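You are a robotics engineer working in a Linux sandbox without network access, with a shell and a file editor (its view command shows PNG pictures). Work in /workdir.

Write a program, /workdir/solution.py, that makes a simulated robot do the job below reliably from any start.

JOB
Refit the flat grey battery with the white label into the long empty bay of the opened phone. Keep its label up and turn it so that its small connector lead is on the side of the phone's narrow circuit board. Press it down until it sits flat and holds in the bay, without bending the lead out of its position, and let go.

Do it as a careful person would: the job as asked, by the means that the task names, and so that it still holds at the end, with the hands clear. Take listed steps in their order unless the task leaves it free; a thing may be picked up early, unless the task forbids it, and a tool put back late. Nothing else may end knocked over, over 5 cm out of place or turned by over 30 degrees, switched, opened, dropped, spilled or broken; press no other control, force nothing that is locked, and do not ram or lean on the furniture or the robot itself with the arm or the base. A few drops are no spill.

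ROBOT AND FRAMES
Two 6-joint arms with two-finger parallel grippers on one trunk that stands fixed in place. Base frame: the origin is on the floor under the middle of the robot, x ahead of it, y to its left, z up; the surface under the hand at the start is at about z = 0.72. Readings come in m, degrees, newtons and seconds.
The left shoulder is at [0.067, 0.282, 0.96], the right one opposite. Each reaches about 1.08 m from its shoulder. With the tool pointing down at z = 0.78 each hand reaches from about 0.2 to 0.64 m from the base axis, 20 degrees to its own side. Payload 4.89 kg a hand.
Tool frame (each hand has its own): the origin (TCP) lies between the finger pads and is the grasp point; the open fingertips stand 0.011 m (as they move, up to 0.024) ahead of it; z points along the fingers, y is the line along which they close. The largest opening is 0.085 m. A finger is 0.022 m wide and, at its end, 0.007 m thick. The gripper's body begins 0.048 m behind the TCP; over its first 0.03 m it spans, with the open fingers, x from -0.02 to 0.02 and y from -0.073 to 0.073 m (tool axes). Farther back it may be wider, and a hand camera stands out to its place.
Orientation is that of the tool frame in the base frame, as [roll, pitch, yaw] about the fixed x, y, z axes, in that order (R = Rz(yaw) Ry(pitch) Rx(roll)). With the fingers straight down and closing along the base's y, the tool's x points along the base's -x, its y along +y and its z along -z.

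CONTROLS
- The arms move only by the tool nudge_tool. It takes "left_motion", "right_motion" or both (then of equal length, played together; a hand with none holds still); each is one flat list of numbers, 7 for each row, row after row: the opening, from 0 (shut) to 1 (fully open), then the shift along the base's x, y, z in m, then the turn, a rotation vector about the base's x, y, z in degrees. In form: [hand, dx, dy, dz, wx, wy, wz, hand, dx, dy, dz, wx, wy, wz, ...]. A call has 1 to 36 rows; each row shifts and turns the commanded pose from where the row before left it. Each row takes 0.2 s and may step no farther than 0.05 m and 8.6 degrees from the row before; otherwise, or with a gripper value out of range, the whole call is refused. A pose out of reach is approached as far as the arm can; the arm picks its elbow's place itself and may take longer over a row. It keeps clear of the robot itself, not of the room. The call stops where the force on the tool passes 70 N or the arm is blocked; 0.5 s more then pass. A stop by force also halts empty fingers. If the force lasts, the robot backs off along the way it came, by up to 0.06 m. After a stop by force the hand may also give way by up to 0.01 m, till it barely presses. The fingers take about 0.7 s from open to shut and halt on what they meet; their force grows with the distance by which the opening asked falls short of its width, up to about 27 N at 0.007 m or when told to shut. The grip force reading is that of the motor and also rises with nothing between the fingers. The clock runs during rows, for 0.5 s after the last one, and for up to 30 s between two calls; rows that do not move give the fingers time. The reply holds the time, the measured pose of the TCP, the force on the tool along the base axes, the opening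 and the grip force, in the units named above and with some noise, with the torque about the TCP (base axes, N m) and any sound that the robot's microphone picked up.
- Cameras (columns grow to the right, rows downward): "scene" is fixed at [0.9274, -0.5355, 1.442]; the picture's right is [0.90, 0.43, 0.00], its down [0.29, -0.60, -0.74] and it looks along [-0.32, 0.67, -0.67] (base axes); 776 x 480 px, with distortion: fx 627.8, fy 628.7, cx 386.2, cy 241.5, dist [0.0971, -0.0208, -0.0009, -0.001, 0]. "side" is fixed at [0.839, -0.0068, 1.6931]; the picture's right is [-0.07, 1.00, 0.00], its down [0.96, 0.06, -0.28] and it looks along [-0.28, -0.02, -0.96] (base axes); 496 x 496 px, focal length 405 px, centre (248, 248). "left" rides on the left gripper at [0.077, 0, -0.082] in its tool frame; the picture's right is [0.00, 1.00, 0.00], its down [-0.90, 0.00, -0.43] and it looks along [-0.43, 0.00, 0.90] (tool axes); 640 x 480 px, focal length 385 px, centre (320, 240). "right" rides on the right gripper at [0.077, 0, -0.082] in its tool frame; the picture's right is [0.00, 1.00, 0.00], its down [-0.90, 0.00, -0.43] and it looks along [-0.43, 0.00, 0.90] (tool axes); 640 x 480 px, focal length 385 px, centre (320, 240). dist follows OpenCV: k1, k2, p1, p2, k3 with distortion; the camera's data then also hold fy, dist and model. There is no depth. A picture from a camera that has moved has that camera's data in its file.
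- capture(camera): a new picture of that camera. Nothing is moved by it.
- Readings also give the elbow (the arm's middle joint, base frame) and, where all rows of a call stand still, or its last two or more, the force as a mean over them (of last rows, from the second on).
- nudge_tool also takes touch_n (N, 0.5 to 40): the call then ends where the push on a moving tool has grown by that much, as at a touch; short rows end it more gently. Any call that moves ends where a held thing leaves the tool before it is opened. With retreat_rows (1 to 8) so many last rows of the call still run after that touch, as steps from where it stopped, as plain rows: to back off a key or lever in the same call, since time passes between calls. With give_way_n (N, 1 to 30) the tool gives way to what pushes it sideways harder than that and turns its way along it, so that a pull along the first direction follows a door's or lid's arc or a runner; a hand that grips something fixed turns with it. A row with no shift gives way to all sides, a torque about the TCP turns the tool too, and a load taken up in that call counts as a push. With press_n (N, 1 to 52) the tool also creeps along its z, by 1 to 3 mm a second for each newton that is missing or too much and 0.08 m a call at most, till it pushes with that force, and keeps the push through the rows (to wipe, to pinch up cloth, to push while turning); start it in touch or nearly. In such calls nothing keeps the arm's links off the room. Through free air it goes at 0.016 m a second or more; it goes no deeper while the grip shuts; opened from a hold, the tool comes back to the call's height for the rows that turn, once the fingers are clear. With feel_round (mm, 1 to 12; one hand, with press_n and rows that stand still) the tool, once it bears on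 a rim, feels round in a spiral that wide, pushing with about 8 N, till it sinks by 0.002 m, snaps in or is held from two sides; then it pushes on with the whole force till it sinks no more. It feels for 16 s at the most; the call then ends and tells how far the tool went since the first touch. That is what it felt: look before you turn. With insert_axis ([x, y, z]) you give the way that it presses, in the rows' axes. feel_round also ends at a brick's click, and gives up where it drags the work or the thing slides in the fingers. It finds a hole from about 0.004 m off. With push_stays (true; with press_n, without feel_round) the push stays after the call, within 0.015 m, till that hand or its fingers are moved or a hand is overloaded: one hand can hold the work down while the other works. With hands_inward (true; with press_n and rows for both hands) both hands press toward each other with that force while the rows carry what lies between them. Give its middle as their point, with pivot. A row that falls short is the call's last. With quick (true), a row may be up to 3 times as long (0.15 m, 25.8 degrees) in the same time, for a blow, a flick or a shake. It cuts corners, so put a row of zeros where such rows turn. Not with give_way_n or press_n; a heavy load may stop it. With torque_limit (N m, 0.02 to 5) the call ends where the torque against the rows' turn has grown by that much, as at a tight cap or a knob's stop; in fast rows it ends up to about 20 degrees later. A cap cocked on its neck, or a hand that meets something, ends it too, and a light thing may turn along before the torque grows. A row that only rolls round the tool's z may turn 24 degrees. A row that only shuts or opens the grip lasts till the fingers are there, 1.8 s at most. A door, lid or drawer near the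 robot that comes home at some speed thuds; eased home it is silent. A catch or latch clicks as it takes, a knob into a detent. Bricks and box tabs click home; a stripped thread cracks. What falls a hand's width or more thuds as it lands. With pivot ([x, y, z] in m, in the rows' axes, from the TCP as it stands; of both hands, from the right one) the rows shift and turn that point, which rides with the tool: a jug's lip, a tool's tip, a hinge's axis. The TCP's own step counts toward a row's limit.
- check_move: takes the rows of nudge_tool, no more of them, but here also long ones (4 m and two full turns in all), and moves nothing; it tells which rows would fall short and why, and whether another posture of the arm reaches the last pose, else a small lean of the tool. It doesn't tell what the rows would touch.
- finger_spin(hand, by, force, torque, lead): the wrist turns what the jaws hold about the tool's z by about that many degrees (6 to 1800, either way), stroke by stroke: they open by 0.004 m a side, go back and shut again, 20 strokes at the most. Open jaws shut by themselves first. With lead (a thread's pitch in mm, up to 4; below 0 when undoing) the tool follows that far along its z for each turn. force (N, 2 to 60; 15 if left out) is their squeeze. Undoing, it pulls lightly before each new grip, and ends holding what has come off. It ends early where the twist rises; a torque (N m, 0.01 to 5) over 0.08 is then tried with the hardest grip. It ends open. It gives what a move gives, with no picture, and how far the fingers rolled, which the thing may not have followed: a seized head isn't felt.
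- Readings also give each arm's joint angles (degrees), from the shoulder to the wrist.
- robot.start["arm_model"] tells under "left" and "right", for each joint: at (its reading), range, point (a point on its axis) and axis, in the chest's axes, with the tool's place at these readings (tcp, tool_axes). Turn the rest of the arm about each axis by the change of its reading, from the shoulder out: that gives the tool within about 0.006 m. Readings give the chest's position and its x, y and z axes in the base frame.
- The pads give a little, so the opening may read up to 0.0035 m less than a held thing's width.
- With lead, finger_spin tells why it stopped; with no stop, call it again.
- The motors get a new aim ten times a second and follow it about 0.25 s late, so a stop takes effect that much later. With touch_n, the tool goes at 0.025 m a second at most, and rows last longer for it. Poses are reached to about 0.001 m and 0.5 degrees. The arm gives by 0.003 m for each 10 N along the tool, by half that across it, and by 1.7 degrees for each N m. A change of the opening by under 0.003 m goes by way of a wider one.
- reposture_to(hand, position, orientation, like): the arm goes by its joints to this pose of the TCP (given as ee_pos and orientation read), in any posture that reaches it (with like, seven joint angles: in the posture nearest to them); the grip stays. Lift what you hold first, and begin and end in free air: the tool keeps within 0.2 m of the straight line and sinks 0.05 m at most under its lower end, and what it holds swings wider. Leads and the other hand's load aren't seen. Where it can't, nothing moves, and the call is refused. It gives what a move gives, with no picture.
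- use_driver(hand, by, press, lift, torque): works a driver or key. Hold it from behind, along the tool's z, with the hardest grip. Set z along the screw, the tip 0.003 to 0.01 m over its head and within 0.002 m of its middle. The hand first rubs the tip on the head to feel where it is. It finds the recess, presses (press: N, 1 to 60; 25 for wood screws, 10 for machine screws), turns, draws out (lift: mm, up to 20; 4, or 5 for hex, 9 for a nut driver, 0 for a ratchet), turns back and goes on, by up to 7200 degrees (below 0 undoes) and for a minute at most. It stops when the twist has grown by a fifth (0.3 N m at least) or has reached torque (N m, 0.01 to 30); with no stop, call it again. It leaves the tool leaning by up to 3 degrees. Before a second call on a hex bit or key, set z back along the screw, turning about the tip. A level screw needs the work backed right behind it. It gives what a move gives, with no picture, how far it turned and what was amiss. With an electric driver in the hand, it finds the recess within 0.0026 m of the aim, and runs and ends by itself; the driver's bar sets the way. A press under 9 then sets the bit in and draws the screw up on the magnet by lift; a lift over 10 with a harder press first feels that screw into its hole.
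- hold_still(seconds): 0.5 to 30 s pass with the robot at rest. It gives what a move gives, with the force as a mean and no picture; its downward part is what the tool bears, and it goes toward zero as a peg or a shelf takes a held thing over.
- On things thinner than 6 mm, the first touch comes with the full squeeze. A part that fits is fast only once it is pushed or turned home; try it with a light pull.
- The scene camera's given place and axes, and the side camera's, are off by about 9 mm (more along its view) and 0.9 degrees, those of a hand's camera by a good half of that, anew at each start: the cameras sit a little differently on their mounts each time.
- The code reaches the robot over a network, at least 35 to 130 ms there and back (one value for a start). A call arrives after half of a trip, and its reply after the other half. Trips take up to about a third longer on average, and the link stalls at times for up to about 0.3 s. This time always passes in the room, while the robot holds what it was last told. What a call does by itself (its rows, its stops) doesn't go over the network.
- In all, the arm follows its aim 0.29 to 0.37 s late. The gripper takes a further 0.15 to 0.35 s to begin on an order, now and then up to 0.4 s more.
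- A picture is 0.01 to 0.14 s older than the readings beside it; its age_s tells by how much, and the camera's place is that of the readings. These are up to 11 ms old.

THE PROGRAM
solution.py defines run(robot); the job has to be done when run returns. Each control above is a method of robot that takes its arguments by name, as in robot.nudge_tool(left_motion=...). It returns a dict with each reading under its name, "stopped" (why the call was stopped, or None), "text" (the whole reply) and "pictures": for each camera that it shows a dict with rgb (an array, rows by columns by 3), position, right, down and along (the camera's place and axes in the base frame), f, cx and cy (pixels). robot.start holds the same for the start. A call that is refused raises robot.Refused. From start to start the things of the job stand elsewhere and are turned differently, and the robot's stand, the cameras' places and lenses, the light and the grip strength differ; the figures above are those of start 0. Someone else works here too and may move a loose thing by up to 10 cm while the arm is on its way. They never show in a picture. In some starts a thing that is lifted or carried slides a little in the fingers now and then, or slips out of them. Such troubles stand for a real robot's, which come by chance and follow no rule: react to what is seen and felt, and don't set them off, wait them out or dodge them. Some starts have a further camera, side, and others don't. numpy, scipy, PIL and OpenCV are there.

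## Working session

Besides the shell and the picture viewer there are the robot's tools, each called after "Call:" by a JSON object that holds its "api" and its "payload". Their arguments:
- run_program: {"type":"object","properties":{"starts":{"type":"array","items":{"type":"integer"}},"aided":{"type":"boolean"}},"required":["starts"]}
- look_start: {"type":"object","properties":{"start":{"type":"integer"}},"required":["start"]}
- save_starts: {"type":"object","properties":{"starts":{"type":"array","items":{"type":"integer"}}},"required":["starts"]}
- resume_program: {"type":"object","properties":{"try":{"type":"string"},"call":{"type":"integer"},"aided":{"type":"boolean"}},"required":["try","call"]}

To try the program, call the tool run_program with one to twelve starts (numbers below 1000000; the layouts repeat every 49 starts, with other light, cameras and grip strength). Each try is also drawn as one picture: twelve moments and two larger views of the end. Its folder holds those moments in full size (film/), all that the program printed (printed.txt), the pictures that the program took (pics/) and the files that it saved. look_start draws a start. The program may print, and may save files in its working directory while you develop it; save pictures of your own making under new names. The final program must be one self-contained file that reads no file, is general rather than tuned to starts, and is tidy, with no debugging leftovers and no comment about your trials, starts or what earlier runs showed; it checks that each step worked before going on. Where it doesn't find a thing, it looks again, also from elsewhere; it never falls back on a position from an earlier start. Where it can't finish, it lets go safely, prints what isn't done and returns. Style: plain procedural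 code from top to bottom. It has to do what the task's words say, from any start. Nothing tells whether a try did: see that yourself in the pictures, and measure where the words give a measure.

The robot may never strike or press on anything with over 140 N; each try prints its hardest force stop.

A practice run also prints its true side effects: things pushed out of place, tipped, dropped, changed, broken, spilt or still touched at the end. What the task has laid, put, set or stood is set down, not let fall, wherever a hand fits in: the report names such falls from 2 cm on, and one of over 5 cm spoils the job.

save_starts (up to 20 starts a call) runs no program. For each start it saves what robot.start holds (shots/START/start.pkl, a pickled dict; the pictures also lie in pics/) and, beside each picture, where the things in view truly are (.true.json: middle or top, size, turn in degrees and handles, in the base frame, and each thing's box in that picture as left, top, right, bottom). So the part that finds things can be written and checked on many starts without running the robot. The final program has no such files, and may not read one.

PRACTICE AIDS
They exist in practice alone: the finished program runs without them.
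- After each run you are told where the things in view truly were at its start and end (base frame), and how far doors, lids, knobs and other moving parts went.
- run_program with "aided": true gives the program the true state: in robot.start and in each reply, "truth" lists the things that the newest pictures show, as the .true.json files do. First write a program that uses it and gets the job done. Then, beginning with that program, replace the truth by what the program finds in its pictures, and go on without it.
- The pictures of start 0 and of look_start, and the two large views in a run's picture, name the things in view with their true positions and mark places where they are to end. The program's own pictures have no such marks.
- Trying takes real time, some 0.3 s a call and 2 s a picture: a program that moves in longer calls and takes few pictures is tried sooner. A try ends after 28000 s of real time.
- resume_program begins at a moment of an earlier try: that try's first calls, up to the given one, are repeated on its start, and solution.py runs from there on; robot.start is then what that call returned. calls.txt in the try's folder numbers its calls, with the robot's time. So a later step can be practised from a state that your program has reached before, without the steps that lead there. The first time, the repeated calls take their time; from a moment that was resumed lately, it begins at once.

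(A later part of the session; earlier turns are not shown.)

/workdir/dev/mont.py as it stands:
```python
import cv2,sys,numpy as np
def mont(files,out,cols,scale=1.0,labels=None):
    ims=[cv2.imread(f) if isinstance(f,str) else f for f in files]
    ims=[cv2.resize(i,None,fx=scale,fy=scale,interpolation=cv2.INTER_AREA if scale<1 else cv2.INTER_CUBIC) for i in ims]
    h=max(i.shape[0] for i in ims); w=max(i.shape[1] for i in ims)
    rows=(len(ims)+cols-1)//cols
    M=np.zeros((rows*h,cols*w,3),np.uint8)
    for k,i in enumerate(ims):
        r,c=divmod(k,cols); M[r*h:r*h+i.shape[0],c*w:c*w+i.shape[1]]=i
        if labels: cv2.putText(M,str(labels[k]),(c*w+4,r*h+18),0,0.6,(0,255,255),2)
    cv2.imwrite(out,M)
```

Call:
{"api": "run_program", "payload": {"starts": [7], "aided": true}}

```text
start 7: the program ran to its end; ended at 31 s after 27 calls; force stops 0; side effects: none; picture: runs/005_start7/film.png
truly, at the start (base frame, m): opened phone middle [0.894, 0.017, 0.723], turned 0.0 degrees; alcohol bottle cap middle [0.4, -0.1, 0.822], turned 90.0 degrees; navy curtain middle [0.624, -0.382, 1.033], its own corners [[0.604, -0.549, 0.153], [0.633, -0.208, 0.154], [0.637, -0.205, 1.91], [0.619, -0.55, 1.91]], 2% lying open; sealed cleaner tin middle [0.729, 0.173, 0.788], turned 83.0 degrees; alcohol bottle middle [0.4, -0.1, 0.766], turned 90.0 degrees; glass screen guard middle [0.652, 0.271, 0.72], turned 142.0 degrees; teal precision screwdriver middle [0.5, 0.106, 0.728], turned 90.0 degrees; plastic spudger middle [0.5, 0.3, 0.723], turned 90.0 degrees; parts case handle middle [0.415, 0.05, 0.806], turned to -0.0 degrees (shut 0.0, open 178.0); phone display middle [0.777, 0.167, 0.792], turned 173.0 degrees; parts case latch middle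 [0.442, 0.05, 0.756], turned to 0.0 degrees (shut 0.0, open 80.0); parts case lid middle [0.4, 0.05, 0.792], turned to -0.0 degrees (shut 0.0, open 100.0); driver swivel cap middle [0.5, 0.037, 0.726], turned to 0.0 degrees (shut 0.0, open 360.0); lamp lower arm middle [0.839, 0.308, 0.942], turned to -0.0 degrees (shut -15.0, open 35.0); white wiping rag middle [0.743, 0.313, 0.724], its own corners [[0.743, 0.214, 0.721], [0.679, 0.306, 0.721], [0.746, 0.407, 0.721], [0.681, 0.321, 0.723]], 58% lying open; aluminium parts case middle [0.4, 0.05, 0.745], turned 90.0 degrees
truly, at the end (base frame, m): opened phone middle [0.894, 0.017, 0.723], turned 0.0 degrees; phone battery lead middle [0.736, 0.047, 0.723], turned to -0.0 degrees (shut 0.0, open 95.0); toothpick pot cap middle [0.759, -0.126, 0.784], turned 90.0 degrees; phone battery middle [0.77, 0.02, 0.722], turned -90.0 degrees; toothpick middle [0.755, -0.115, 0.753], turned 90.0 degrees; toothpick middle [0.754, -0.122, 0.753], turned 90.0 degrees; toothpick middle [0.75, -0.129, 0.753], turned 90.0 degrees; toothpick middle [0.759, -0.123, 0.753], turned 90.0 degrees; toothpick middle [0.756, -0.13, 0.753], turned 90.0 degrees; toothpick pot middle [0.759, -0.126, 0.752], turned 90.0 degrees; alcohol bottle cap middle [0.4, -0.1, 0.822], turned 90.0 degrees; driver swivel cap middle [0.5, 0.037, 0.726], turned to 0.0 degrees (shut 0.0, open 360.0); sealed cleaner tin middle [0.729, 0.173, 0.788], turned 83.0 degrees; toothpick middle [0.769, -0.132, 0.753], turned 90.0 degrees; toothpick middle [0.764, -0.136, 0.753], turned 90.0 degrees; navy curtain middle [0.624, -0.382, 1.033], its own corners [[0.604, -0.549, 0.153], [0.633, -0.208, 0.154], [0.637, -0.205, 1.91], [0.619, -0.55, 1.91]], 2% lying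 open
truly, parts that move: parts case handle turns from 0 (shut) to 178 (open) degrees: -0 at the start, -0 to -0 on the way, -0 at the end; parts case latch turns from 0 (shut) to 80 (open) degrees: 0 at the start, 0 to 0 on the way, 0 at the end; parts case lid turns from 0 (shut) to 100 (open) degrees: -0 at the start, -0 to -0 on the way, -0 at the end; driver swivel cap turns from 0 (shut) to 360 (open) degrees: 0 at the start, 0 to 0 on the way, 0 at the end; lamp lower arm turns from -15 (shut) to 35 (open) degrees: -0 at the start, -0 to -0 on the way, -0 at the end; phone battery lead turns from 0 (shut) to 95 (open) degrees: -0 at the start, -0 to -0 on the way, -0 at the end
2.0)]
scene [('opened phone', [0.894, 0.017, 0.723], [0.159, 0.079, 0.007], 0.0), ('phone battery', [0.77, 0.02, 0.722], [0.118, 0.047, 0.004], -90.0), ('antenna plate', [0.961, 0.019, 0.725], [0.01, 0.018, 0.0], 0.0), ('tiny screw', [0.962, -0.002, 0.725], [0.002, 0.002, 0.002], 0.0), ('camera bracket', [0.961, -0.009, 0.725], [0.011, 0.018, 0.0], 0.0), ('rear camera module', [0.958, -0.009, 0.723], [0.015, 0.008, 0.004], 0.0), ('battery cover', [0.791, 0.099, 0.72], [0.008, 0.018, 0.0], -13.0), ('tiny screw', [0.961, -0.016, 0.725], [0.002, 0.002, 0.002], 0.0), ('board screw', [0.966, 0.042, 0.724], [0.002, 0.002, 0.002], 0.0), ('opening pick', [0.872, 0.133, 0.72], [0.025, 0.025, 0.001], 78.0), ('steel probe', [0.862, 0.145, 0.722], [0.104, 0.003, 0.003], 60.0), ('phone battery lead', [0.736, 0.047, 0.723], None, None), ('black mini screwdriver', [0.868, 0.166, 0.724], [0.08, 0.007, 0.007], 58.0), ('sim card', [0.865, -0.127, 0.747], [0.009, 0.012, 0.001], 96.0), ('sim tray', [0.861, -0.128, 0.746], [0.014, 0.019, 0.002], 96.0), ('phone case', [0.866, -0.131, 0.749], [0.163, 0.079, 0.01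], 132.0)]
move [0.86  0.02  0.755] err [0.5 0.1 0.6] [ 0.09 -0.   -0.27] None [-0.1, 1.2, 0.4] [19.8, 63.2, 0.0, 57.6, 139.8, 96.7, -161.6] [] 27.8
left [('opened phone', [0.894, 0.017, 0.723], [0.159, 0.079, 0.007], 0.0), ('board screw', [0.835, -0.002, 0.725], [0.002, 0.002, 0.002], 0.0), ('board screw', [0.858, -0.017, 0.723], [0.002, 0.002, 0.002], 0.0), ('board screw', [0.823, 0.031, 0.724], [0.002, 0.002, 0.002], 0.0), ('board screw', [0.826, -0.009, 0.724], [0.002, 0.002, 0.002], 0.0), ('board screw', [0.928, 0.0, 0.723], [0.002, 0.002, 0.002], 0.0), ('phone battery', [0.77, 0.02, 0.722], [0.118, 0.047, 0.004], -90.0), ('board screw', [0.955, 0.044, 0.724], [0.002, 0.002, 0.002], 0.0), ('antenna plate', [0.961, 0.019, 0.725], [0.01, 0.018, 0.0], 0.0), ('tiny screw', [0.962, -0.002, 0.725], [0.002, 0.002, 0.002], 0.0), ('rear camera module', [0.958, -0.009, 0.723], [0.015, 0.008, 0.004], 0.0), ('camera bracket', [0.961, -0.009, 0.725], [0.011, 0.018, 0.0], 0.0), ('tiny screw', [0.961, -0.016, 0.725], [0.002, 0.002, 0.002], 0.0), ('board screw', [0.966, 0.042, 0.724], [0.002, 0.002, 0.002], 0.0), ('opening pick', [0.872, 0.133, 0.72], [0.025, 0.025, 0.001], 78.0), ('steel probe', [0.862, 0.145, 0.722], [0.104, 0.003, 0.003], 60.0)]
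move [0.65 0.   0.86] err [-0.3  0.5 -0.7] [ 0.1  0.1 -0. ] None [0.0, -0.1, -0.5] [24.8, 39.1, 0.0, 79.6, 118.6, 90.0, -155.2] [] 30.8
```

```bash
cd /workdir/runs/005_start7; ls . pics; cut -c1-700 printed.txt; cat calls.txt | cut -c1-150
```

```text
.:
calls.txt
film
film.png
log.pkl
pics
printed.txt
solution.py

pics:
000_left.json
000_left.png
000_right.json
000_right.png
000_scene.json
000_scene.png
000_side.json
000_side.png
003_left.json
003_left.png
006_left.json
006_left.png
007_scene.json
007_scene.png
008_side.json
008_side.png
010_left.json
010_left.png
012_left.json
012_left.png
015_left.json
015_left.png
016_scene.json
016_scene.png
020_scene.json
020_scene.png
022_scene.json
022_scene.png
024_left.json
024_left.png
026_left.json
026_left.png
027_scene.json
027_scene.png
029_left.json
029_left.png
[{'name': 'opened phone', 'centre': [0.894, 0.017, 0.723], 'size': [0.159, 0.079, 0.007], 'yaw': 0.0, 'tilt': 0, 'foot_top_z': [0.72, 0.727]}, {'name': 'alcohol bottle cap', 'centre': [0.4, -0.1, 0.822], 'size': [0.022, 0.022, 0.02], 'yaw': 90.0, 'tilt': 0, 'foot_top_z': [0.812, 0.832]}, {'name': 'navy curtain', 'centre': [0.624, -0.382, 1.033], 'corners': [[0.608, -0.234, 1.033], [0.605, -0.556, 0.528], [0.616, -0.559, 1.702], [0.637, -0.205, 1.91]], 'top_z': 1.91, 'own_corners': [[0.604, -0.549, 0.153], [0.633, -0.208, 0.154], [0.637, -0.205, 1.91], [0.619, -0.55, 1.91]], 'lies_open': 0.02}, {'name': 'sealed cleaner tin', 'centre': [0.729, 0.173, 0.788], 'size': [0.058, 0.04, 0.136], 'yaw'
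move [0.58 0.03 0.94] err [-0.4 -0.2  0.1] [0.1 0.  0. ] None [0.4, 0.4, -0.1] [25.0, 25.0, 0.0, 89.6, 114.5, 90.1, 25.0] [] 2.1
time_s: 2.1
left_ee_pos: [0.5796, 0.0298, 0.9401]
left_orientation: [179.9, 0.0, -180.0]
left_force: [0.4, 0.4, -0.1]
left_torque: [0.04, 0.0, 0.02]
left_opening: 0.085
left_gripper_force: 0.0
left_joint angles: [25.0, 25.0, 0.0, 89.6, 114.5, 90.1, 25.0]
left_elbow: [0.2187, 0.335, 1.3462]
right_ee_pos: [0.4999, -0.2538, 0.9084]
right_orientation: [-180.0, 0.0, 180.0]
right_force: [-0.8, -0.4, -0.4]
right_torque: [0.01, -0.01, 0.0]
right_opening: 0.0852
right_gripper_force: 0.0
right_joint angles: [4.2, 4.8, 0.0, 121.7, 126.5, 90.0, 4.2]
right_elbow: [0.0953, -0.4082, 1.3838]
left joints allow a turn about the tool's z of: [200.0, -150.0]
chest position: [0.0001, -0.0001, 0.9599]
chest axes: [[1.0, -0.0001, 0.0], [0.0001, 1.0, 0.0001], [0.0, -0.0001, 1.0]]
dict_keys(['stopped', 'text', 'time_s', 'left_ee_pos', 'left_orientation', 'left_force', 'left_torque', 'left_opening', 'left_gripper_force', 'left_joint angles', 'left_elbow', 'right_ee_pos', 'right_orientation', 'right_force', 'right_torque', 'right_opening', 'right_gripper_force', 'right_joint angles', 'right_elbow', "left joints allow a turn about the tool's z of", 'chest position', 'chest axes', 'truth', 'pictures'])
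move [0.74 0.02 0.88] err [ 0.3 -0.1 -0.8] [-0.   0.1  0. ] None [0.3, 0.5, -0.6] [20.7, 46.5, 0.0, 63.0, 109.4, 90.0, 20.7] [] 4.3
left [('opened phone', [0.894, 0.017, 0.723], [0.159, 0.079, 0.007], 0.0), ('phone battery lead', [0.736, 0.047, 0.723], None, None), ('phone battery', [0.77, 0.02, 0.722], [0.118, 0.047, 0.004], -90.0), ('toothpick pot cap', [0.759, -0.126, 0.784], [0.044, 0.043, 0.021], 90.0), ('phone display', [0.777, 0.167, 0.792], [0.157, 0.077, 0.002], 173.0), ('sealed cleaner tin', [0.729, 0.173, 0.788], [0.058, 0.04, 0.136], 83.0), ('battery cover', [0.791, 0.099, 0.72], [0.008, 0.018, 0.0], -13.0), ('toothpick', [0.755, -0.115, 0.753], [0.002, 0.002, 0.059], 90.0), ('toothpick', [0.768, -0.119, 0.753], [0.002, 0.002, 0.059], 90.0), ('toothpick', [0.754, -0.122, 0.753], [0.002, 0.002, 0.059], 90.0), 
move [0.78 0.02 0.78] err [-0.5  0.7  0.3] [-0.   0.1  0. ] None [0.3, 0.0, -0.3] [19.7, 57.3, 0.0, 57.9, 115.2, 90.0, 19.7] [] 6.2
left [('opened phone', [0.894, 0.017, 0.723], [0.159, 0.079, 0.007], 0.0), ('phone battery', [0.77, 0.02, 0.722], [0.118, 0.047, 0.004], -90.0), ('phone battery lead', [0.736, 0.047, 0.723], None, None), ('battery cover', [0.791, 0.099, 0.72], [0.008, 0.018, 0.0], -13.0), ('toothpick', [0.755, -0.115, 0.753], [0.002, 0.002, 0.059], 90.0), ('toothpick', [0.759, -0.123, 0.753], [0.002, 0.002, 0.059], 90.0), ('phone display', [0.777, 0.167, 0.792], [0.157, 0.077, 0.002], 173.0), ('toothpick', [0.754, -0.122, 0.753], [0.002, 0.002, 0.059], 90.0), ('toothpick pot cap', [0.759, -0.126, 0.784], [0.044, 0.043, 0.021], 90.0), ('toothpick pot', [0.759, -0.126, 0.752], [0.037, 0.037, 0.064], 90.0), ('t
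scene [('opened phone', [0.894, 0.017, 0.723], [0.159, 0.079, 0.007], 0.0), ('phone battery', [0.77, 0.02, 0.722], [0.118, 0.047, 0.004], -90.0), ('phone battery lead', [0.736, 0.047, 0.723], None, None), ('battery cover', [0.791, 0.099, 0.72], [0.008, 0.018, 0.0], -13.0), ('toothpick', [0.755, -0.115, 0.753], [0.002, 0.002, 0.059], 90.0), ('toothpick', [0.759, -0.123, 0.753], [0.002, 0.002, 0.059], 90.0), ('phone display', [0.777, 0.167, 0.792], [0.157, 0.077, 0.002], 173.0), ('toothpick', [0.754, -0.122, 0.753], [0.002, 0.002, 0.059], 90.0), ('toothpick pot cap', [0.759, -0.126, 0.784], [0.044, 0.043, 0.021], 90.0), ('toothpick pot', [0.759, -0.126, 0.752], [0.037, 0.037, 0.064], 90.0), ('
side [('opened phone', [0.894, 0.017, 0.723], [0.159, 0.079, 0.007], 0.0), ('phone battery', [0.77, 0.02, 0.722], [0.118, 0.047, 0.004], -90.0), ('phone battery lead', [0.736, 0.047, 0.723], None, None), ('battery cover', [0.791, 0.099, 0.72], [0.008, 0.018, 0.0], -13.0), ('toothpick', [0.755, -0.115, 0.753], [0.002, 0.002, 0.059], 90.0), ('toothpick', [0.759, -0.123, 0.753], [0.002, 0.002, 0.059], 90.0), ('phone display', [0.777, 0.167, 0.792], [0.157, 0.077, 0.002], 173.0), ('toothpick', [0.754, -0.122, 0.753], [0.002, 0.002, 0.059], 90.0), ('toothpick pot cap', [0.759, -0.126, 0.784], [0.044, 0.043, 0.021], 90.0), ('toothpick pot', [0.759, -0.126, 0.752], [0.037, 0.037, 0.064], 90.0), ('t
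move [0.8  0.02 0.78] err [ 0.  -2.   0.3] [-0.  -0.5  0. ] None [0.0, 0.3, 0.8] [17.7, 79.0, 0.0, 11.1, 71.4, 84.2, 16.7] [] 8.1
left [('opened phone', [0.894, 0.017, 0.723], [0.159, 0.079, 0.007], 0.0), ('phone battery', [0.77, 0.02, 0.722], [0.118, 0.047, 0.004], -90.0), ('phone battery lead', [0.736, 0.047, 0.723], None, None), ('battery cover', [0.791, 0.099, 0.72], [0.008, 0.018, 0.0], -13.0), ('toothpick', [0.755, -0.115, 0.753], [0.002, 0.002, 0.059], 90.0), ('opening pick', [0.872, 0.133, 0.72], [0.025, 0.025, 0.001], 78.0), ('toothpick', [0.759, -0.123, 0.753], [0.002, 0.002, 0.059], 90.0), ('toothpick', [0.754, -0.122, 0.753], [0.002, 0.002, 0.059], 90.0), ('toothpick pot cap', [0.759, -0.126, 0.784], [0.044, 0.043, 0.021], 90.0), ('phone display', [0.777, 0.167, 0.792], [0.157, 0.077, 0.002], 173.0), ('stee
move [0.885 0.02  0.78 ] err [-0.9  1.9  0.4] [-0.1  0.7 -0.1] None [-0.6, 0.5, -0.2] [17.3, 78.7, 0.0, 14.2, 92.2, 89.7, 17.2] [] 9.8
left [('opened phone', [0.894, 0.017, 0.723], [0.159, 0.079, 0.007], 0.0), ('board screw', [0.858, -0.017, 0.723], [0.002, 0.002, 0.002], 0.0), ('board screw', [0.835, -0.002, 0.725], [0.002, 0.002, 0.002], 0.0), ('board screw', [0.823, 0.031, 0.724], [0.002, 0.002, 0.002], 0.0), ('board screw', [0.826, -0.009, 0.724], [0.002, 0.002, 0.002], 0.0), ('antenna plate', [0.961, 0.019, 0.725], [0.01, 0.018, 0.0], 0.0), ('camera bracket', [0.961, -0.009, 0.725], [0.011, 0.018, 0.0], 0.0), ('rear camera module', [0.958, -0.009, 0.723], [0.015, 0.008, 0.004], 0.0), ('opening pick', [0.872, 0.133, 0.72], [0.025, 0.025, 0.001], 78.0), ('phone battery', [0.77, 0.02, 0.722], [0.118, 0.047, 0.004], -90.0)
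move [0.885 0.02  0.77 ] err [ 0.9 -1.2  0.2] [-0.09 -0.6   0.17] None [0.7, -0.3, 0.2] [19.3, 65.3, 0.0, 51.1, 135.9, 96.7, 18.4] [] 11.6
left [('opened phone', [0.894, 0.017, 0.723], [0.159, 0.079, 0.007], 0.0), ('board screw', [0.858, -0.017, 0.723], [0.002, 0.002, 0.002], 0.0), ('board screw', [0.835, -0.002, 0.725], [0.002, 0.002, 0.002], 0.0), ('board screw', [0.823, 0.031, 0.724], [0.002, 0.002, 0.002], 0.0), ('board screw', [0.826, -0.009, 0.724], [0.002, 0.002, 0.002], 0.0), ('antenna plate', [0.961, 0.019, 0.725], [0.01, 0.018, 0.0], 0.0), ('camera bracket', [0.961, -0.009, 0.725], [0.011, 0.018, 0.0], 0.0), ('rear camera module', [0.958, -0.009, 0.723], [0.015, 0.008, 0.004], 0.0), ('phone battery', [0.77, 0.02, 0.722], [0.118, 0.047, 0.004], -90.0), ('opening pick', [0.872, 0.133, 0.72], [0.025, 0.025, 0.001], 78.0)
scene [('opened phone', [0.894, 0.017, 0.723], [0.159, 0.079, 0.007], 0.0), ('board screw', [0.858, -0.017, 0.723], [0.002, 0.002, 0.002], 0.0), ('board screw', [0.835, -0.002, 0.725], [0.002, 0.002, 0.002], 0.0), ('board screw', [0.823, 0.031, 0.724], [0.002, 0.002, 0.002], 0.0), ('board screw', [0.826, -0.009, 0.724], [0.002, 0.002, 0.002], 0.0), ('antenna plate', [0.961, 0.019, 0.725], [0.01, 0.018, 0.0], 0.0), ('camera bracket', [0.961, -0.009, 0.725], [0.011, 0.018, 0.0], 0.0), ('rear camera module', [0.958, -0.009, 0.723], [0.015, 0.008, 0.004], 0.0), ('phone battery', [0.77, 0.02, 0.722], [0.118, 0.047, 0.004], -90.0), ('opening pick', [0.872, 0.133, 0.72], [0.025, 0.025, 0.001], 78.0
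move [0.65 0.   0.86] err [-0.2 -0.3 -0.3] [ 0.2 -0.1  0. ] None [0.5, -0.8, 0.4] [24.9, 39.1, 0.0, 79.6, 118.7, 90.2, 24.9] [] 14.8
move [0.65 0.   0.86] err [-0.9 -0.   0.1] [-0.  -0.1 -0.2] None [-0.3, -0.3, -0.4] [24.8, 38.9, 0.0, 79.8, 118.9, 90.0, -65.4] [] 18.7
scene [('opened phone', [0.894, 0.017, 0.723], [0.159, 0.079, 0.007], 0.0), ('phone battery lead', [0.736, 0.047, 0.723], None, None), ('toothpick pot cap', [0.759, -0.126, 0.784], [0.044, 0.043, 0.021], 90.0), ('phone battery', [0.77, 0.02, 0.722], [0.118, 0.047, 0.004], -90.0), ('toothpick', [0.755, -0.115, 0.753], [0.002, 0.002, 0.059], 90.0), ('toothpick', [0.754, -0.122, 0.753], [0.002, 0.002, 0.059], 90.0), ('toothpick', [0.75, -0.129, 0.753], [0.002, 0.002, 0.059], 90.0), ('toothpick', [0.759, -0.123, 0.753], [0.002, 0.002, 0.059], 90.0), ('toothpick', [0.756, -0.13, 0.753], [0.002, 0.002, 0.059], 90.0), ('toothpick pot', [0.759, -0.126, 0.752], [0.037, 0.037, 0.064], 90.0), ('alcohol
move [0.65 0.   0.86] err [1.3 0.4 0.2] [ 0.1 -0.3 -0.2] None [0.1, 0.3, -0.1] [24.8, 39.1, 0.0, 79.6, 118.9, 90.2, -155.4] [] 22.6
scene [('opened phone', [0.894, 0.017, 0.723], [0.159, 0.079, 0.007], 0.0), ('phone battery lead', [0.736, 0.047, 0.723], None, None), ('toothpick pot cap', [0.759, -0.126, 0.784], [0.044, 0.043, 0.021], 90.0), ('phone battery', [0.77, 0.02, 0.722], [0.118, 0.047, 0.004], -90.0), ('toothpick', [0.755, -0.115, 0.753], [0.002, 0.002, 0.059], 90.0), ('toothpick', [0.754, -0.122, 0.753], [0.002, 0.002, 0.059], 90.0), ('toothpick', [0.75, -0.129, 0.753], [0.002, 0.002, 0.059], 90.0), ('toothpick', [0.759, -0.123, 0.753], [0.002, 0.002, 0.059], 90.0), ('toothpick', [0.756, -0.13, 0.753], [0.002, 0.002, 0.059], 90.0), ('toothpick pot', [0.759, -0.126, 0.752], [0.037, 0.037, 0.064], 90.0), ('sealed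 
move [0.74 0.02 0.8 ] err [ 0.8 -0.7  0. ] [0.19 0.   0.17] None [-0.4, 0.2, 0.1] [23.1, 47.3, 0.0, 82.7, 148.4, 97.9, -158.0] [] 24.5
left [('opened phone', [0.894, 0.017, 0.723], [0.159, 0.079, 0.007], 0.0), ('phone battery lead', [0.736, 0.047, 0.723], None, None), ('phone battery', [0.77, 0.02, 0.722], [0.118, 0.047, 0.004], -90.0), ('battery cover', [0.791, 0.099, 0.72], [0.008, 0.018, 0.0], -13.0), ('toothpick', [0.755, -0.115, 0.753], [0.002, 0.002, 0.059], 90.0), ('toothpick pot cap', [0.759, -0.126, 0.784], [0.044, 0.043, 0.021], 90.0), ('toothpick', [0.754, -0.122, 0.753], [0.002, 0.002, 0.059], 90.0), ('toothpick', [0.759, -0.123, 0.753], [0.002, 0.002, 0.059], 90.0), ('phone display', [0.777, 0.167, 0.792], [0.157, 0.077, 0.002], 173.0), ('sealed cleaner tin', [0.729, 0.173, 0.788], [0.058, 0.04, 0.136], 83.0), 
move [0.86 0.02 0.79] err [-1.2  0.4 -0.4] [-0.28  0.1   0.2 ] None [0.1, -0.6, 0.6] [19.7, 60.3, 0.0, 58.0, 137.2, 96.4, -161.1] [] 26.4
left [('opened phone', [0.894, 0.017, 0.723], [0.159, 0.079, 0.007], 0.0), ('phone battery', [0.77, 0.02, 0.722], [0.118, 0.047, 0.004], -90.0), ('antenna plate', [0.961, 0.019, 0.725], [0.01, 0.018, 0.0], 0.0), ('tiny screw', [0.962, -0.002, 0.725], [0.002, 0.002, 0.002], 0.0), ('camera bracket', [0.961, -0.009, 0.725], [0.011, 0.018, 0.0], 0.0), ('rear camera module', [0.958, -0.009, 0.723], [0.015, 0.008, 0.004], 0.0), ('battery cover', [0.791, 0.099, 0.72], [0.008, 0.018, 0.0], -13.0), ('tiny screw', [0.961, -0.016, 0.725], [0.002, 0.002, 0.002], 0.0), ('board screw', [0.966, 0.042, 0.724], [0.002, 0.002, 0.002], 0.0), ('opening pick', [0.872, 0.133, 0.72], [0.025, 0.025, 0.001], 78.0), 
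scene [('opened phone', [0.894, 0.017, 0.723], [0.159, 0.079, 0.007], 0.0), ('phone battery', [0.77, 0.02, 0.722], [0.118, 0.047, 0.004], -90.0), ('antenna plate', [0.961, 0.019, 0.725], [0.01, 0.018, 0.0], 0.0), ('tiny screw', [0.962, -0.002, 0.725], [0.002, 0.002, 0.002], 0.0), ('camera bracket', [0.961, -0.009, 0.725], [0.011, 0.018, 0.0], 0.0), ('rear camera module', [0.958, -0.009, 0.723], [0.015, 0.008, 0.004], 0.0), ('battery cover', [0.791, 0.099, 0.72], [0.008, 0.018, 0.0], -13.0), ('tiny screw', [0.961, -0.016, 0.725], [0.002, 0.002, 0.002], 0.0), ('board screw', [0.966, 0.042, 0.724], [0.002, 0.002, 0.002], 0.0), ('opening pick', [0.872, 0.133, 0.72], [0.025, 0.025, 0.001], 78.0),
move [0.86  0.02  0.755] err [0.5 0.1 0.6] [ 0.09 -0.   -0.27] None [-0.1, 1.2, 0.4] [19.8, 63.2, 0.0, 57.6, 139.8, 96.7, -161.6] [] 27.8
left [('opened phone', [0.894, 0.017, 0.723], [0.159, 0.079, 0.007], 0.0), ('board screw', [0.835, -0.002, 0.725], [0.002, 0.002, 0.002], 0.0), ('board screw', [0.858, -0.017, 0.723], [0.002, 0.002, 0.002], 0.0), ('board screw', [0.823, 0.031, 0.724], [0.002, 0.002, 0.002], 0.0), ('board screw', [0.826, -0.009, 0.724], [0.002, 0.002, 0.002], 0.0), ('board screw', [0.928, 0.0, 0.723], [0.002, 0.002, 0.002], 0.0), ('phone battery', [0.77, 0.02, 0.722], [0.118, 0.047, 0.004], -90.0), ('board screw', [0.955, 0.044, 0.724], [0.002, 0.002, 0.002], 0.0), ('antenna plate', [0.961, 0.019, 0.725], [0.01, 0.018, 0.0], 0.0), ('tiny screw', [0.962, -0.002, 0.725], [0.002, 0.002, 0.002], 0.0), ('rear came
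move [0.65 0.   0.86] err [-0.3  0.5 -0.7] [ 0.1  0.1 -0. ] None [0.0, -0.1, -0.5] [24.8, 39.1, 0.0, 79.6, 118.6, 90.0, -155.2] [] 30.8
1 2.1 s nudge_tool
2 4.3 s nudge_tool
3 4.4 s capture
4 6.2 s nudge_tool
5 6.3 s capture
6 6.4 s capture
7 6.5 s capture
8 8.1 s nudge_tool
9 8.2 s capture
10 9.8 s nudge_tool
11 10.0 s capture
12 11.6 s nudge_tool
13 11.7 s capture
14 11.8 s capture
15 14.8 s nudge_tool
16 18.7 s nudge_tool
17 18.8 s capture
18 22.6 s nudge_tool
19 22.7 s capture
20 24.5 s nudge_tool
21 24.6 s capture
22 26.4 s nudge_tool
23 26.5 s capture
24 26.6 s capture
25 27.8 s nudge_tool
26 27.9 s capture
27 30.8 s nudge_tool
```

View /workdir/runs/005_start7/film.png

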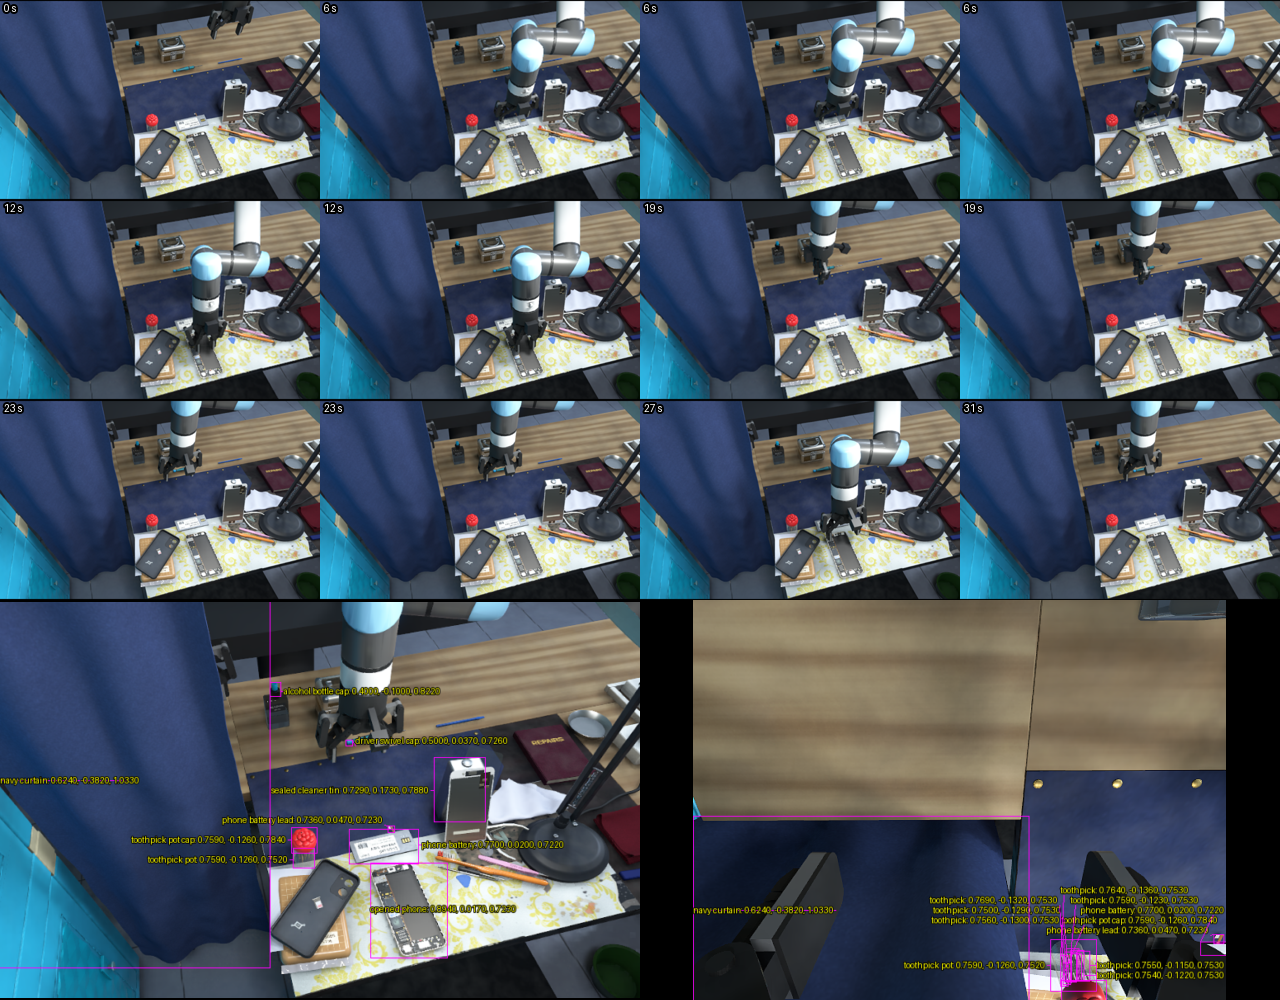

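```bash
cd /workdir/dev; python3 -c "
from mont import *
p='../runs/005_start7/pics/'
n=['003','006','010','012','015','024','026','029']
mont([p+x+'_left.png' for x in n[:6]],'m1.png',3,1,n)
mont([p+x+'_left.png' for x in ['029']],'m2.png',1,2.5)
import pickle
L=pickle.load(open('../runs/005_start7/log.pkl','rb'))
for t in L[1]['truth']:
    if 'batt' in t['name']: print(t)
print(L[1].keys())
"
```

```text
{'name': 'phone battery', 'centre': [0.77, 0.02, 0.722], 'size': [0.118, 0.047, 0.004], 'yaw': -90.0, 'tilt': 0, 'foot_top_z': [0.72, 0.724]}
{'name': 'phone battery lead', 'centre': [0.736, 0.047, 0.723], 'handles': [[0.731, 0.046, 0.723]], 'moves': 'turns', 'axis': [0.0, 1.0, 0.0], 'pivot': [0.746, 0.02, 0.723], 'now': -0.0, 'shut_open': [0.0, 95.0]}
{'name': 'battery cover', 'centre': [0.791, 0.099, 0.72], 'size': [0.008, 0.018, 0.0], 'yaw': -13.0, 'tilt': 0, 'foot_top_z': [0.72, 0.72]}
dict_keys(['stopped', 'text', 'taken', 'truth', 'pictures'])
```

View /workdir/dev/m1.png

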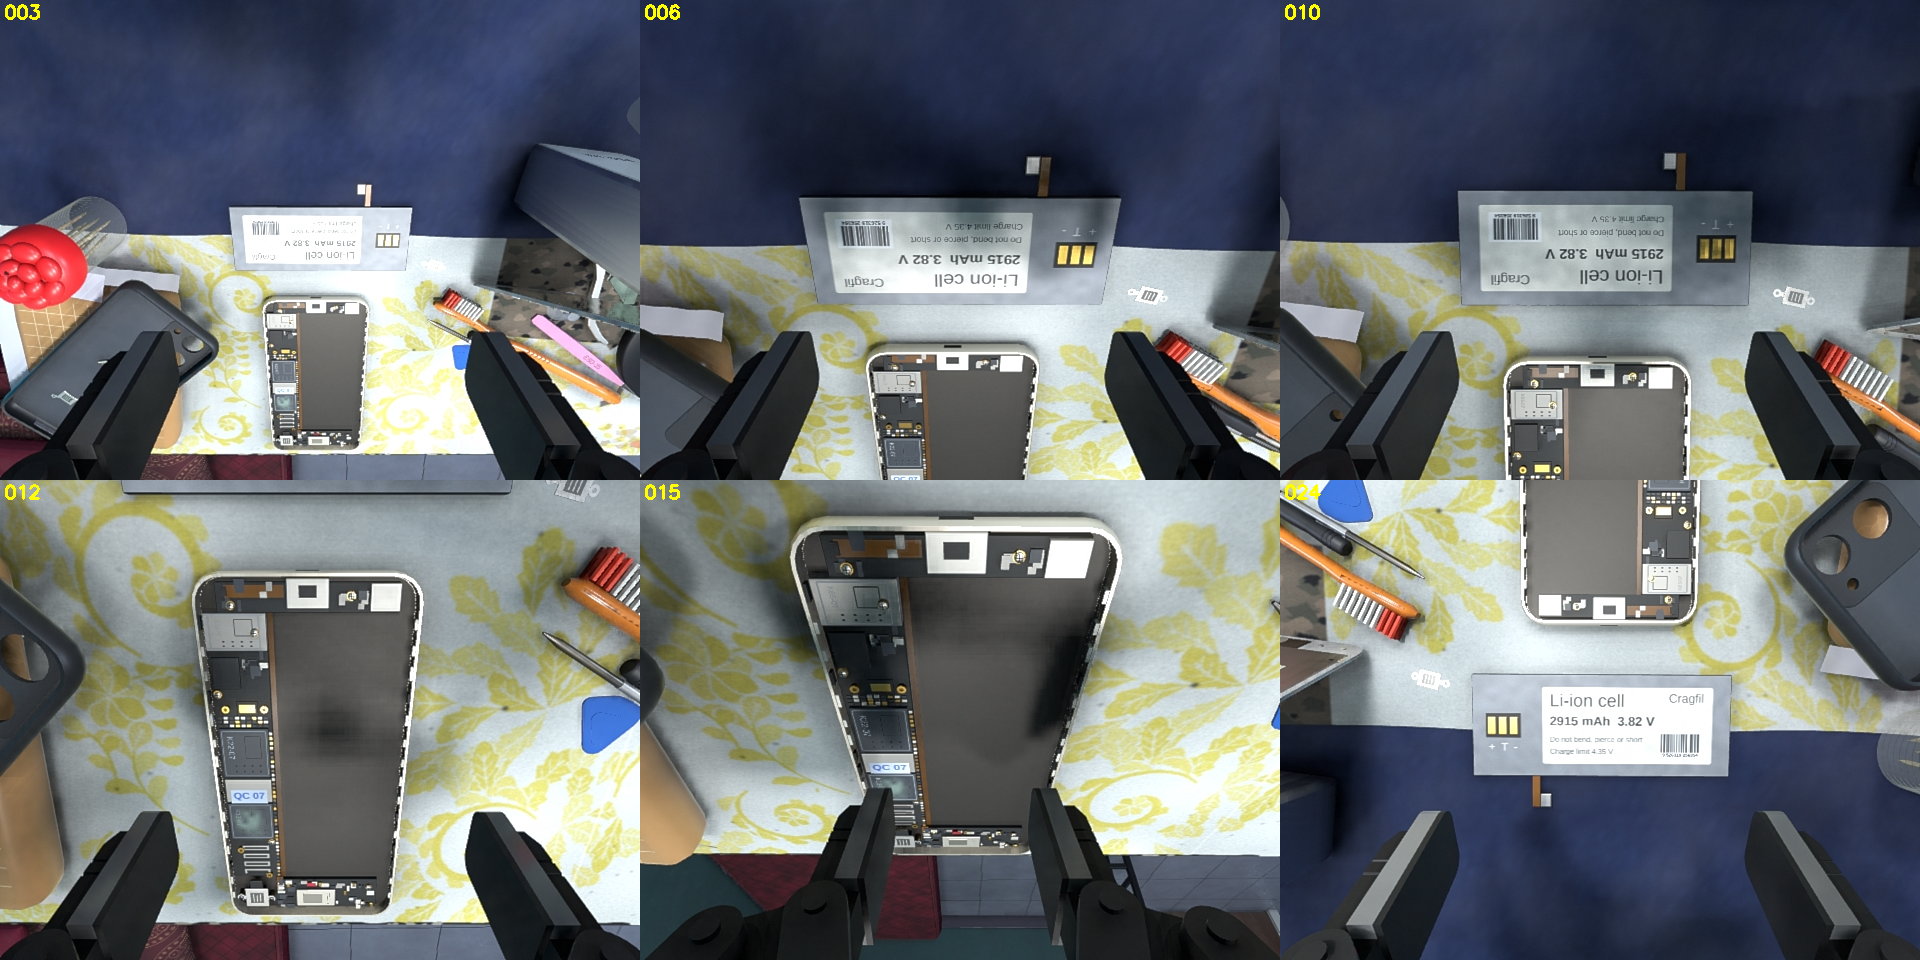

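View /workdir/dev/m2.png

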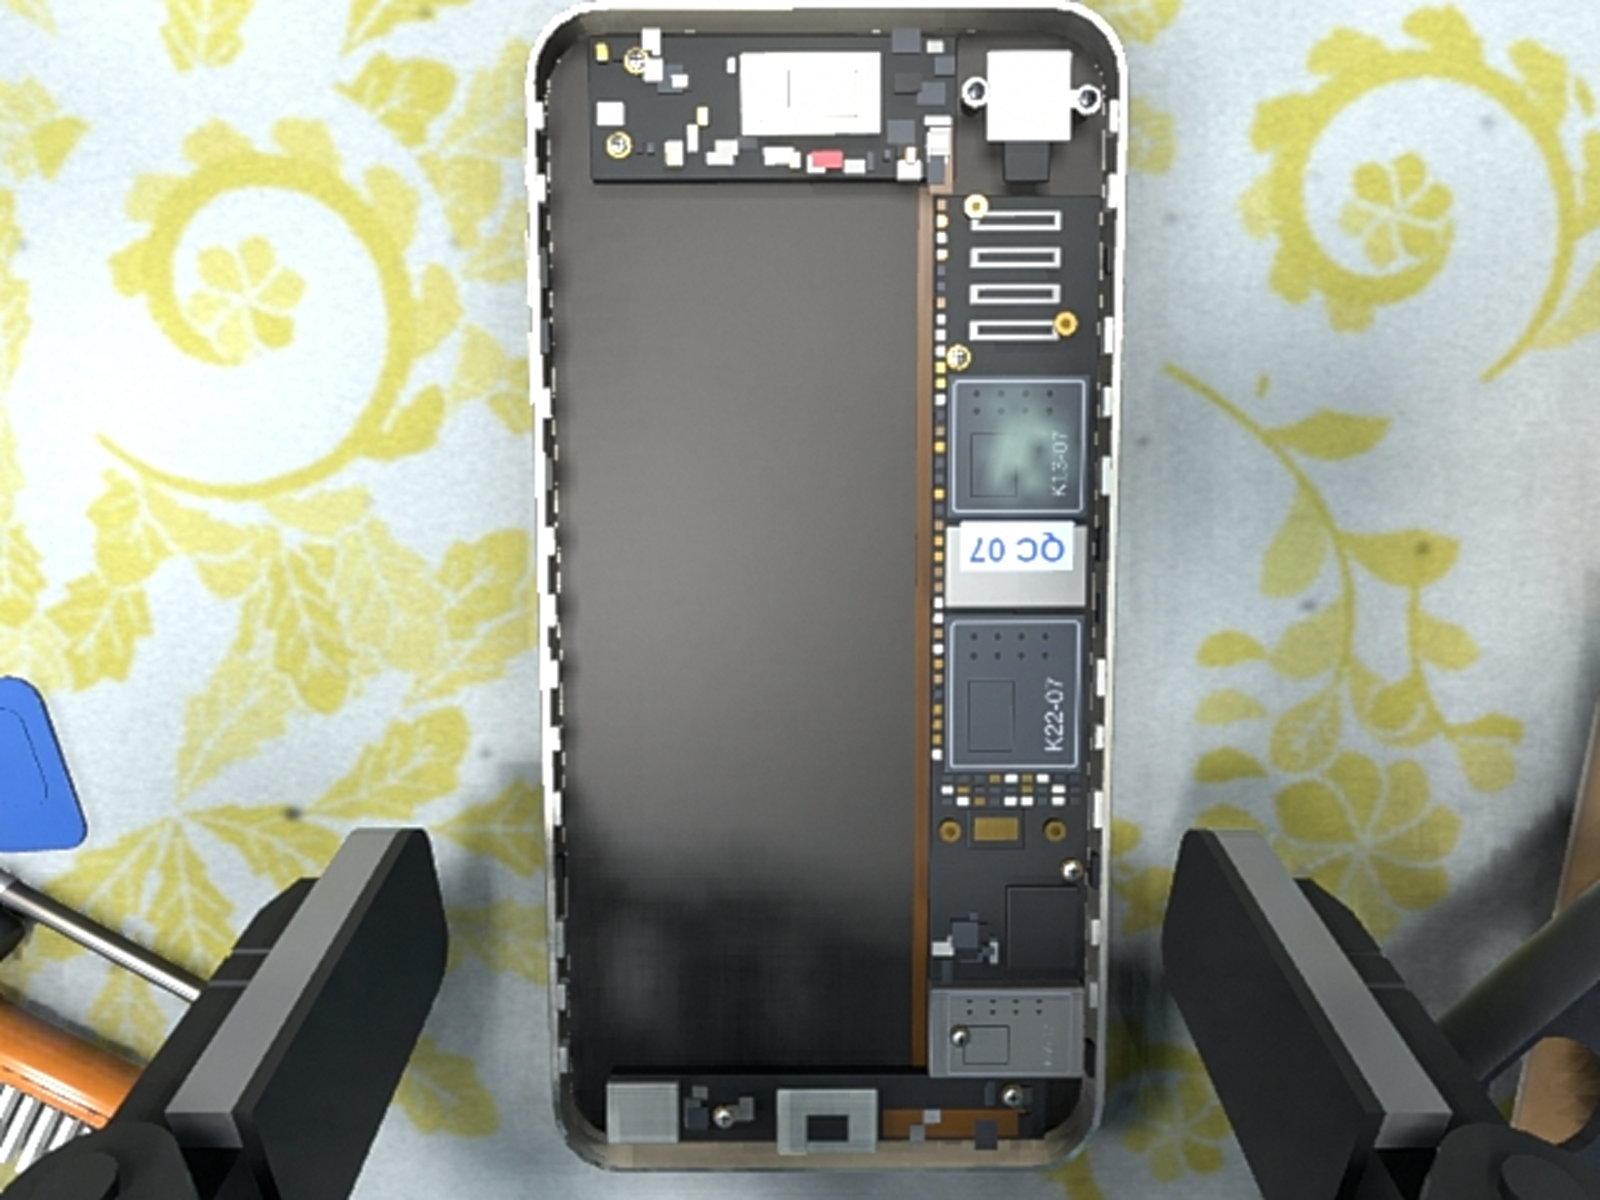

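```bash
cd /workdir/dev; python3 - <<'E'
import pickle,numpy as np
from scipy.spatial.transform import Rotation as Rot
for i in range(0,49,4):
    d=pickle.load(open(f'../shots/{i}/start.pkl','rb'))
    p=d['pictures']['left']
    R=Rot.from_euler('xyz',d['left_orientation'],degrees=True).as_matrix()
    print(i,{k:v for k,v in p.items() if k not in('rgb','position','right','down','along')},p['rgb'].shape,np.round(R.T@(p['position']-d['left_ee_pos']),4),np.round(R.T@p['along'],4),np.round(R.T@p['right'],4))
L=pickle.load(open('../runs/005_start7/log.pkl','rb'))
print(L[0]['text'],L[0]['taken'],{k:v for k,v in L[0]['pictures']['left'].items() if k!='rgb'})
E
cat > ba.py <<'E'
import pickle,numpy as np,cv2,itertools
from scipy.spatial.transform import Rotation as Rot
from scipy.optimize import least_squares
def cam(p,c):
    A=np.array([p['right'],p['down'],p['along']]).T
    u,_,v=np.linalg.svd(A); A=u@v
    return p['position']+A@c[:3], A@Rot.from_rotvec(c[3:6]).as_matrix()
def hit(p,c,uv,z):
    o,A=cam(p,c); d=np.c_[(uv[:,0]-p['cx'])/p['f'],(uv[:,1]-p['cy'])/p['f'],np.ones(len(uv))]@A.T
    return o+d*((z-o[2])/d[:,2])[:,None]
def proj(p,c,X):
    o,A=cam(p,c); q=(X-o)@A
    return q[...,:2]/q[...,2:]*p['f']+[p['cx'],p['cy']]
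def ortho(p,c,x0,x1,y0,y1,z,s):
    X,Y=np.meshgrid(np.arange(x0,x1,s),np.arange(y1,y0,-s))
    uv=proj(p,c,np.dstack([X,Y,np.full_like(X,z)])).astype(np.float32)
    return cv2.remap(p['rgb'],uv[...,0],uv[...,1],cv2.INTER_CUBIC)
if __name__=='__main__':
    L=pickle.load(open('../runs/005_start7/log.pkl','rb'))
    P=[l['pictures']['left'] for l in L if 'left' in l['pictures']]
    c=np.zeros(7); c[6]=0.72
    for it in range(3):
        s=0.0004; box=(0.70,1.0,-0.12,0.16)
        O=[cv2.cvtColor(ortho(p,c,*box,c[6],s),cv2.COLOR_RGB2GRAY) for p in P]
        sift=cv2.SIFT_create(contrastThreshold=0.015,enable_precise_upscale=True)
        K=[sift.detectAndCompute(o,None) for o in O]
        M=[]
        for i,j in itertools.combinations(range(len(P)),2):
            m=cv2.BFMatcher().knnMatch(K[i][1],K[j][1],k=2)
            m=[a for a,b in m if a.distance<0.7*b.distance]
            if len(m)<8: continue
            a=np.array([K[i][0][x.queryIdx].pt for x in m]); b=np.array([K[j][0][x.trainIdx].pt for x in m])
            ok=np.linalg.norm(a-b,axis=1)*s<(0.03 if it==0 else 0.004)
            w=lambda a:np.c_[box[0]+a[:,0]*s,box[3]-a[:,1]*s,np.full(len(a),c[6])]
            A,B=w(a[ok]),w(b[ok])
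            keep=(A[:,0]>0.81)&(A[:,0]<0.97)&((A[:,1]>0.062)|(A[:,1]<-0.03))&(A[:,1]>-0.06)&(A[:,1]<0.105)
            if keep.sum()>3: M.append((i,j,proj(P[i],c,A[keep]),proj(P[j],c,B[keep])))
        def f(c):
            return np.concatenate([(hit(P[i],c,a,c[6])-hit(P[j],c,b,c[6]))[:,:2].ravel()*1000 for i,j,a,b in M])
        r=least_squares(f,c,loss='soft_l1',f_scale=0.2,x_scale=0.01); c=r.x
        print(len(M),len(r.fun),np.round(c[:3]*1000,2),np.round(np.degrees(c[3:6]),3),c[6],np.median(abs(r.fun)))
        J=r.jac; print(np.sqrt(np.diag(np.linalg.inv(J.T@J)))*0.2*1000)
    np.save('cal005.npy',c)
    for i,j,a,b in M: print(i,j,len(a),np.round(np.median((hit(P[i],c,a,c[6])-hit(P[j],c,b,c[6]))[:,:2],0)*1000,2))
E
python3 ba.py
```

```text
0 {'f': 384.7, 'cx': 320.0, 'cy': 240.0, 'age_s': 0.023} (480, 640, 3) [ 0.0764  0.0003 -0.082 ] [-4.296e-01  8.000e-04  9.030e-01] [2.9e-03 1.0e+00 4.0e-04]
4 {'f': 384.7, 'cx': 320.0, 'cy': 240.0, 'age_s': 0.04} (480, 640, 3) [ 0.0769 -0.0006 -0.082 ] [-0.43    0.001   0.9029] [ 1.e-04  1.e+00 -1.e-03]
8 {'f': 384.7, 'cx': 320.0, 'cy': 240.0, 'age_s': 0.13} (480, 640, 3) [ 0.0765 -0.0007 -0.0821] [-4.289e-01 -6.000e-04  9.034e-01] [-6.e-04  1.e+00  4.e-04]
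12 {'f': 384.7, 'cx': 320.0, 'cy': 240.0, 'age_s': 0.095} (480, 640, 3) [ 0.0762  0.0003 -0.0823] [-0.4314 -0.0011  0.9022] [-9.e-04  1.e+00  7.e-04]
16 {'f': 384.7, 'cx': 320.0, 'cy': 240.0, 'age_s': 0.094} (480, 640, 3) [ 0.0778  0.0004 -0.0817] [-0.4297 -0.0017  0.903 ] [-2.0e-04  1.0e+00  1.7e-03]
20 {'f': 384.7, 'cx': 320.0, 'cy': 240.0, 'age_s': 0.037} (480, 640, 3) [ 0.0767 -0.0005 -0.0818] [-0.4302 -0.0019  0.9027] [-6.0e-04  1.0e+00  1.7e-03]
24 {'f': 384.7, 'cx': 320.0, 'cy': 240.0, 'age_s': 0.05} (480, 640, 3) [ 0.0778  0.0007 -0.0818] [-4.308e-01  3.000e-04  9.025e-01] [ 6.e-04  1.e+00 -0.e+00]
28 {'f': 384.7, 'cx': 320.0, 'cy': 240.0, 'age_s': 0.11} (480, 640, 3) [ 0.0777 -0.0005 -0.082 ] [-4.297e-01  6.000e-04  9.029e-01] [ 2.e-04  1.e+00 -6.e-04]
32 {'f': 384.7, 'cx': 320.0, 'cy': 240.0, 'age_s': 0.034} (480, 640, 3) [ 0.077   0.0008 -0.0818] [-0.4318  0.0012  0.902 ] [ 9.e-04  1.e+00 -9.e-04]
36 {'f': 384.7, 'cx': 320.0, 'cy': 240.0, 'age_s': 0.036} (480, 640, 3) [ 0.0764  0.0003 -0.0821] [-4.298e-01  3.000e-04  9.029e-01] [-6.e-04  1.e+00 -7.e-04]
40 {'f': 384.7, 'cx': 320.0, 'cy': 240.0, 'age_s': 0.041} (480, 640, 3) [ 0.0765 -0.0003 -0.0819] [-0.4302 -0.0015  0.9027] [-2.0e-04  1.0e+00  1.6e-03]
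44 {'f': 384.7, 'cx': 320.0, 'cy': 240.0, 'age_s': 0.038} (480, 640, 3) [ 0.0776  0.0007 -0.0819] [-4.310e-01 -5.000e-04  9.024e-01] [-3.e-04  1.e+00  4.e-04]
48 {'f': 384.7, 'cx': 320.0, 'cy': 240.0, 'age_s': 0.028} (480, 640, 3) [ 0.0761  0.0003 -0.0818] [-4.307e-01 -5.000e-04  9.025e-01] [-8.e-04  1.e+00  2.e-04]
taken  {'position': array([0.663 , 0.0202, 0.9611]), 'right': array([ 1.e-04,  1.e+00, -2.e-04]), 'down': array([ 9.038e-01, -1.000e-04,  4.278e-01]), 'along': array([ 4.278e-01, -2.000e-04, -9.038e-01]), 'f': 384.7, 'cx': 320.0, 'cy': 240.0, 'age_s': 0.026}
27 4746 [-0.8  -2.76  5.06] [ 0.64   0.158 -0.055] 0.7194512959263594 0.2559897416500867
[0.02545894 0.02608724 0.03556746 0.08892469 0.13143348 0.09102186
 0.03671235]
28 4864 [-0.77 -2.85  5.19] [ 0.627  0.147 -0.069] 0.7192936395301822 0.2443106321441818
[0.02485622 0.02401885 0.03311809 0.08295595 0.12750453 0.08597767
 0.03355256]
28 5078 [-0.79 -2.83  5.16] [ 0.632  0.154 -0.066] 0.7193028155160227 0.24411898921875702
[0.02378188 0.02378863 0.03237425 0.08188349 0.12160606 0.08427732
 0.03294544]
0 1 80 [-0.45 -0.39]
0 2 14 [ 0.31 -0.32]
0 3 35 [-0.35 -0.41]
0 4 45 [-0.31 -0.48]
0 5 96 [-0.1  -0.25]
0 6 44 [-0.57 -0.35]
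0 7 18 [-0.12 -0.6 ]
1 2 59 [0.75 0.16]
1 3 91 [0.14 0.17]
1 4 139 [0.19 0.24]
1 5 117 [0.31 0.26]
1 6 155 [-0.03  0.29]
1 7 100 [ 0.44 -0.  ]
2 3 22 [-0.63  0.03]
2 4 19 [-0.68 -0.  ]
2 5 67 [-0.42  0.1 ]
2 6 23 [-0.81  0.18]
2 7 4 [-0.29 -0.18]
3 4 122 [0.04 0.04]
3 5 77 [0.21 0.11]
3 6 156 [-0.23  0.09]
3 7 154 [ 0.24 -0.22]
4 5 86 [0.25 0.12]
4 6 229 [-0.28  0.02]
4 7 186 [ 0.18 -0.28]
5 6 75 [-0.41 -0.03]
5 7 28 [ 0.03 -0.37]
6 7 298 [ 0.49 -0.32]
```

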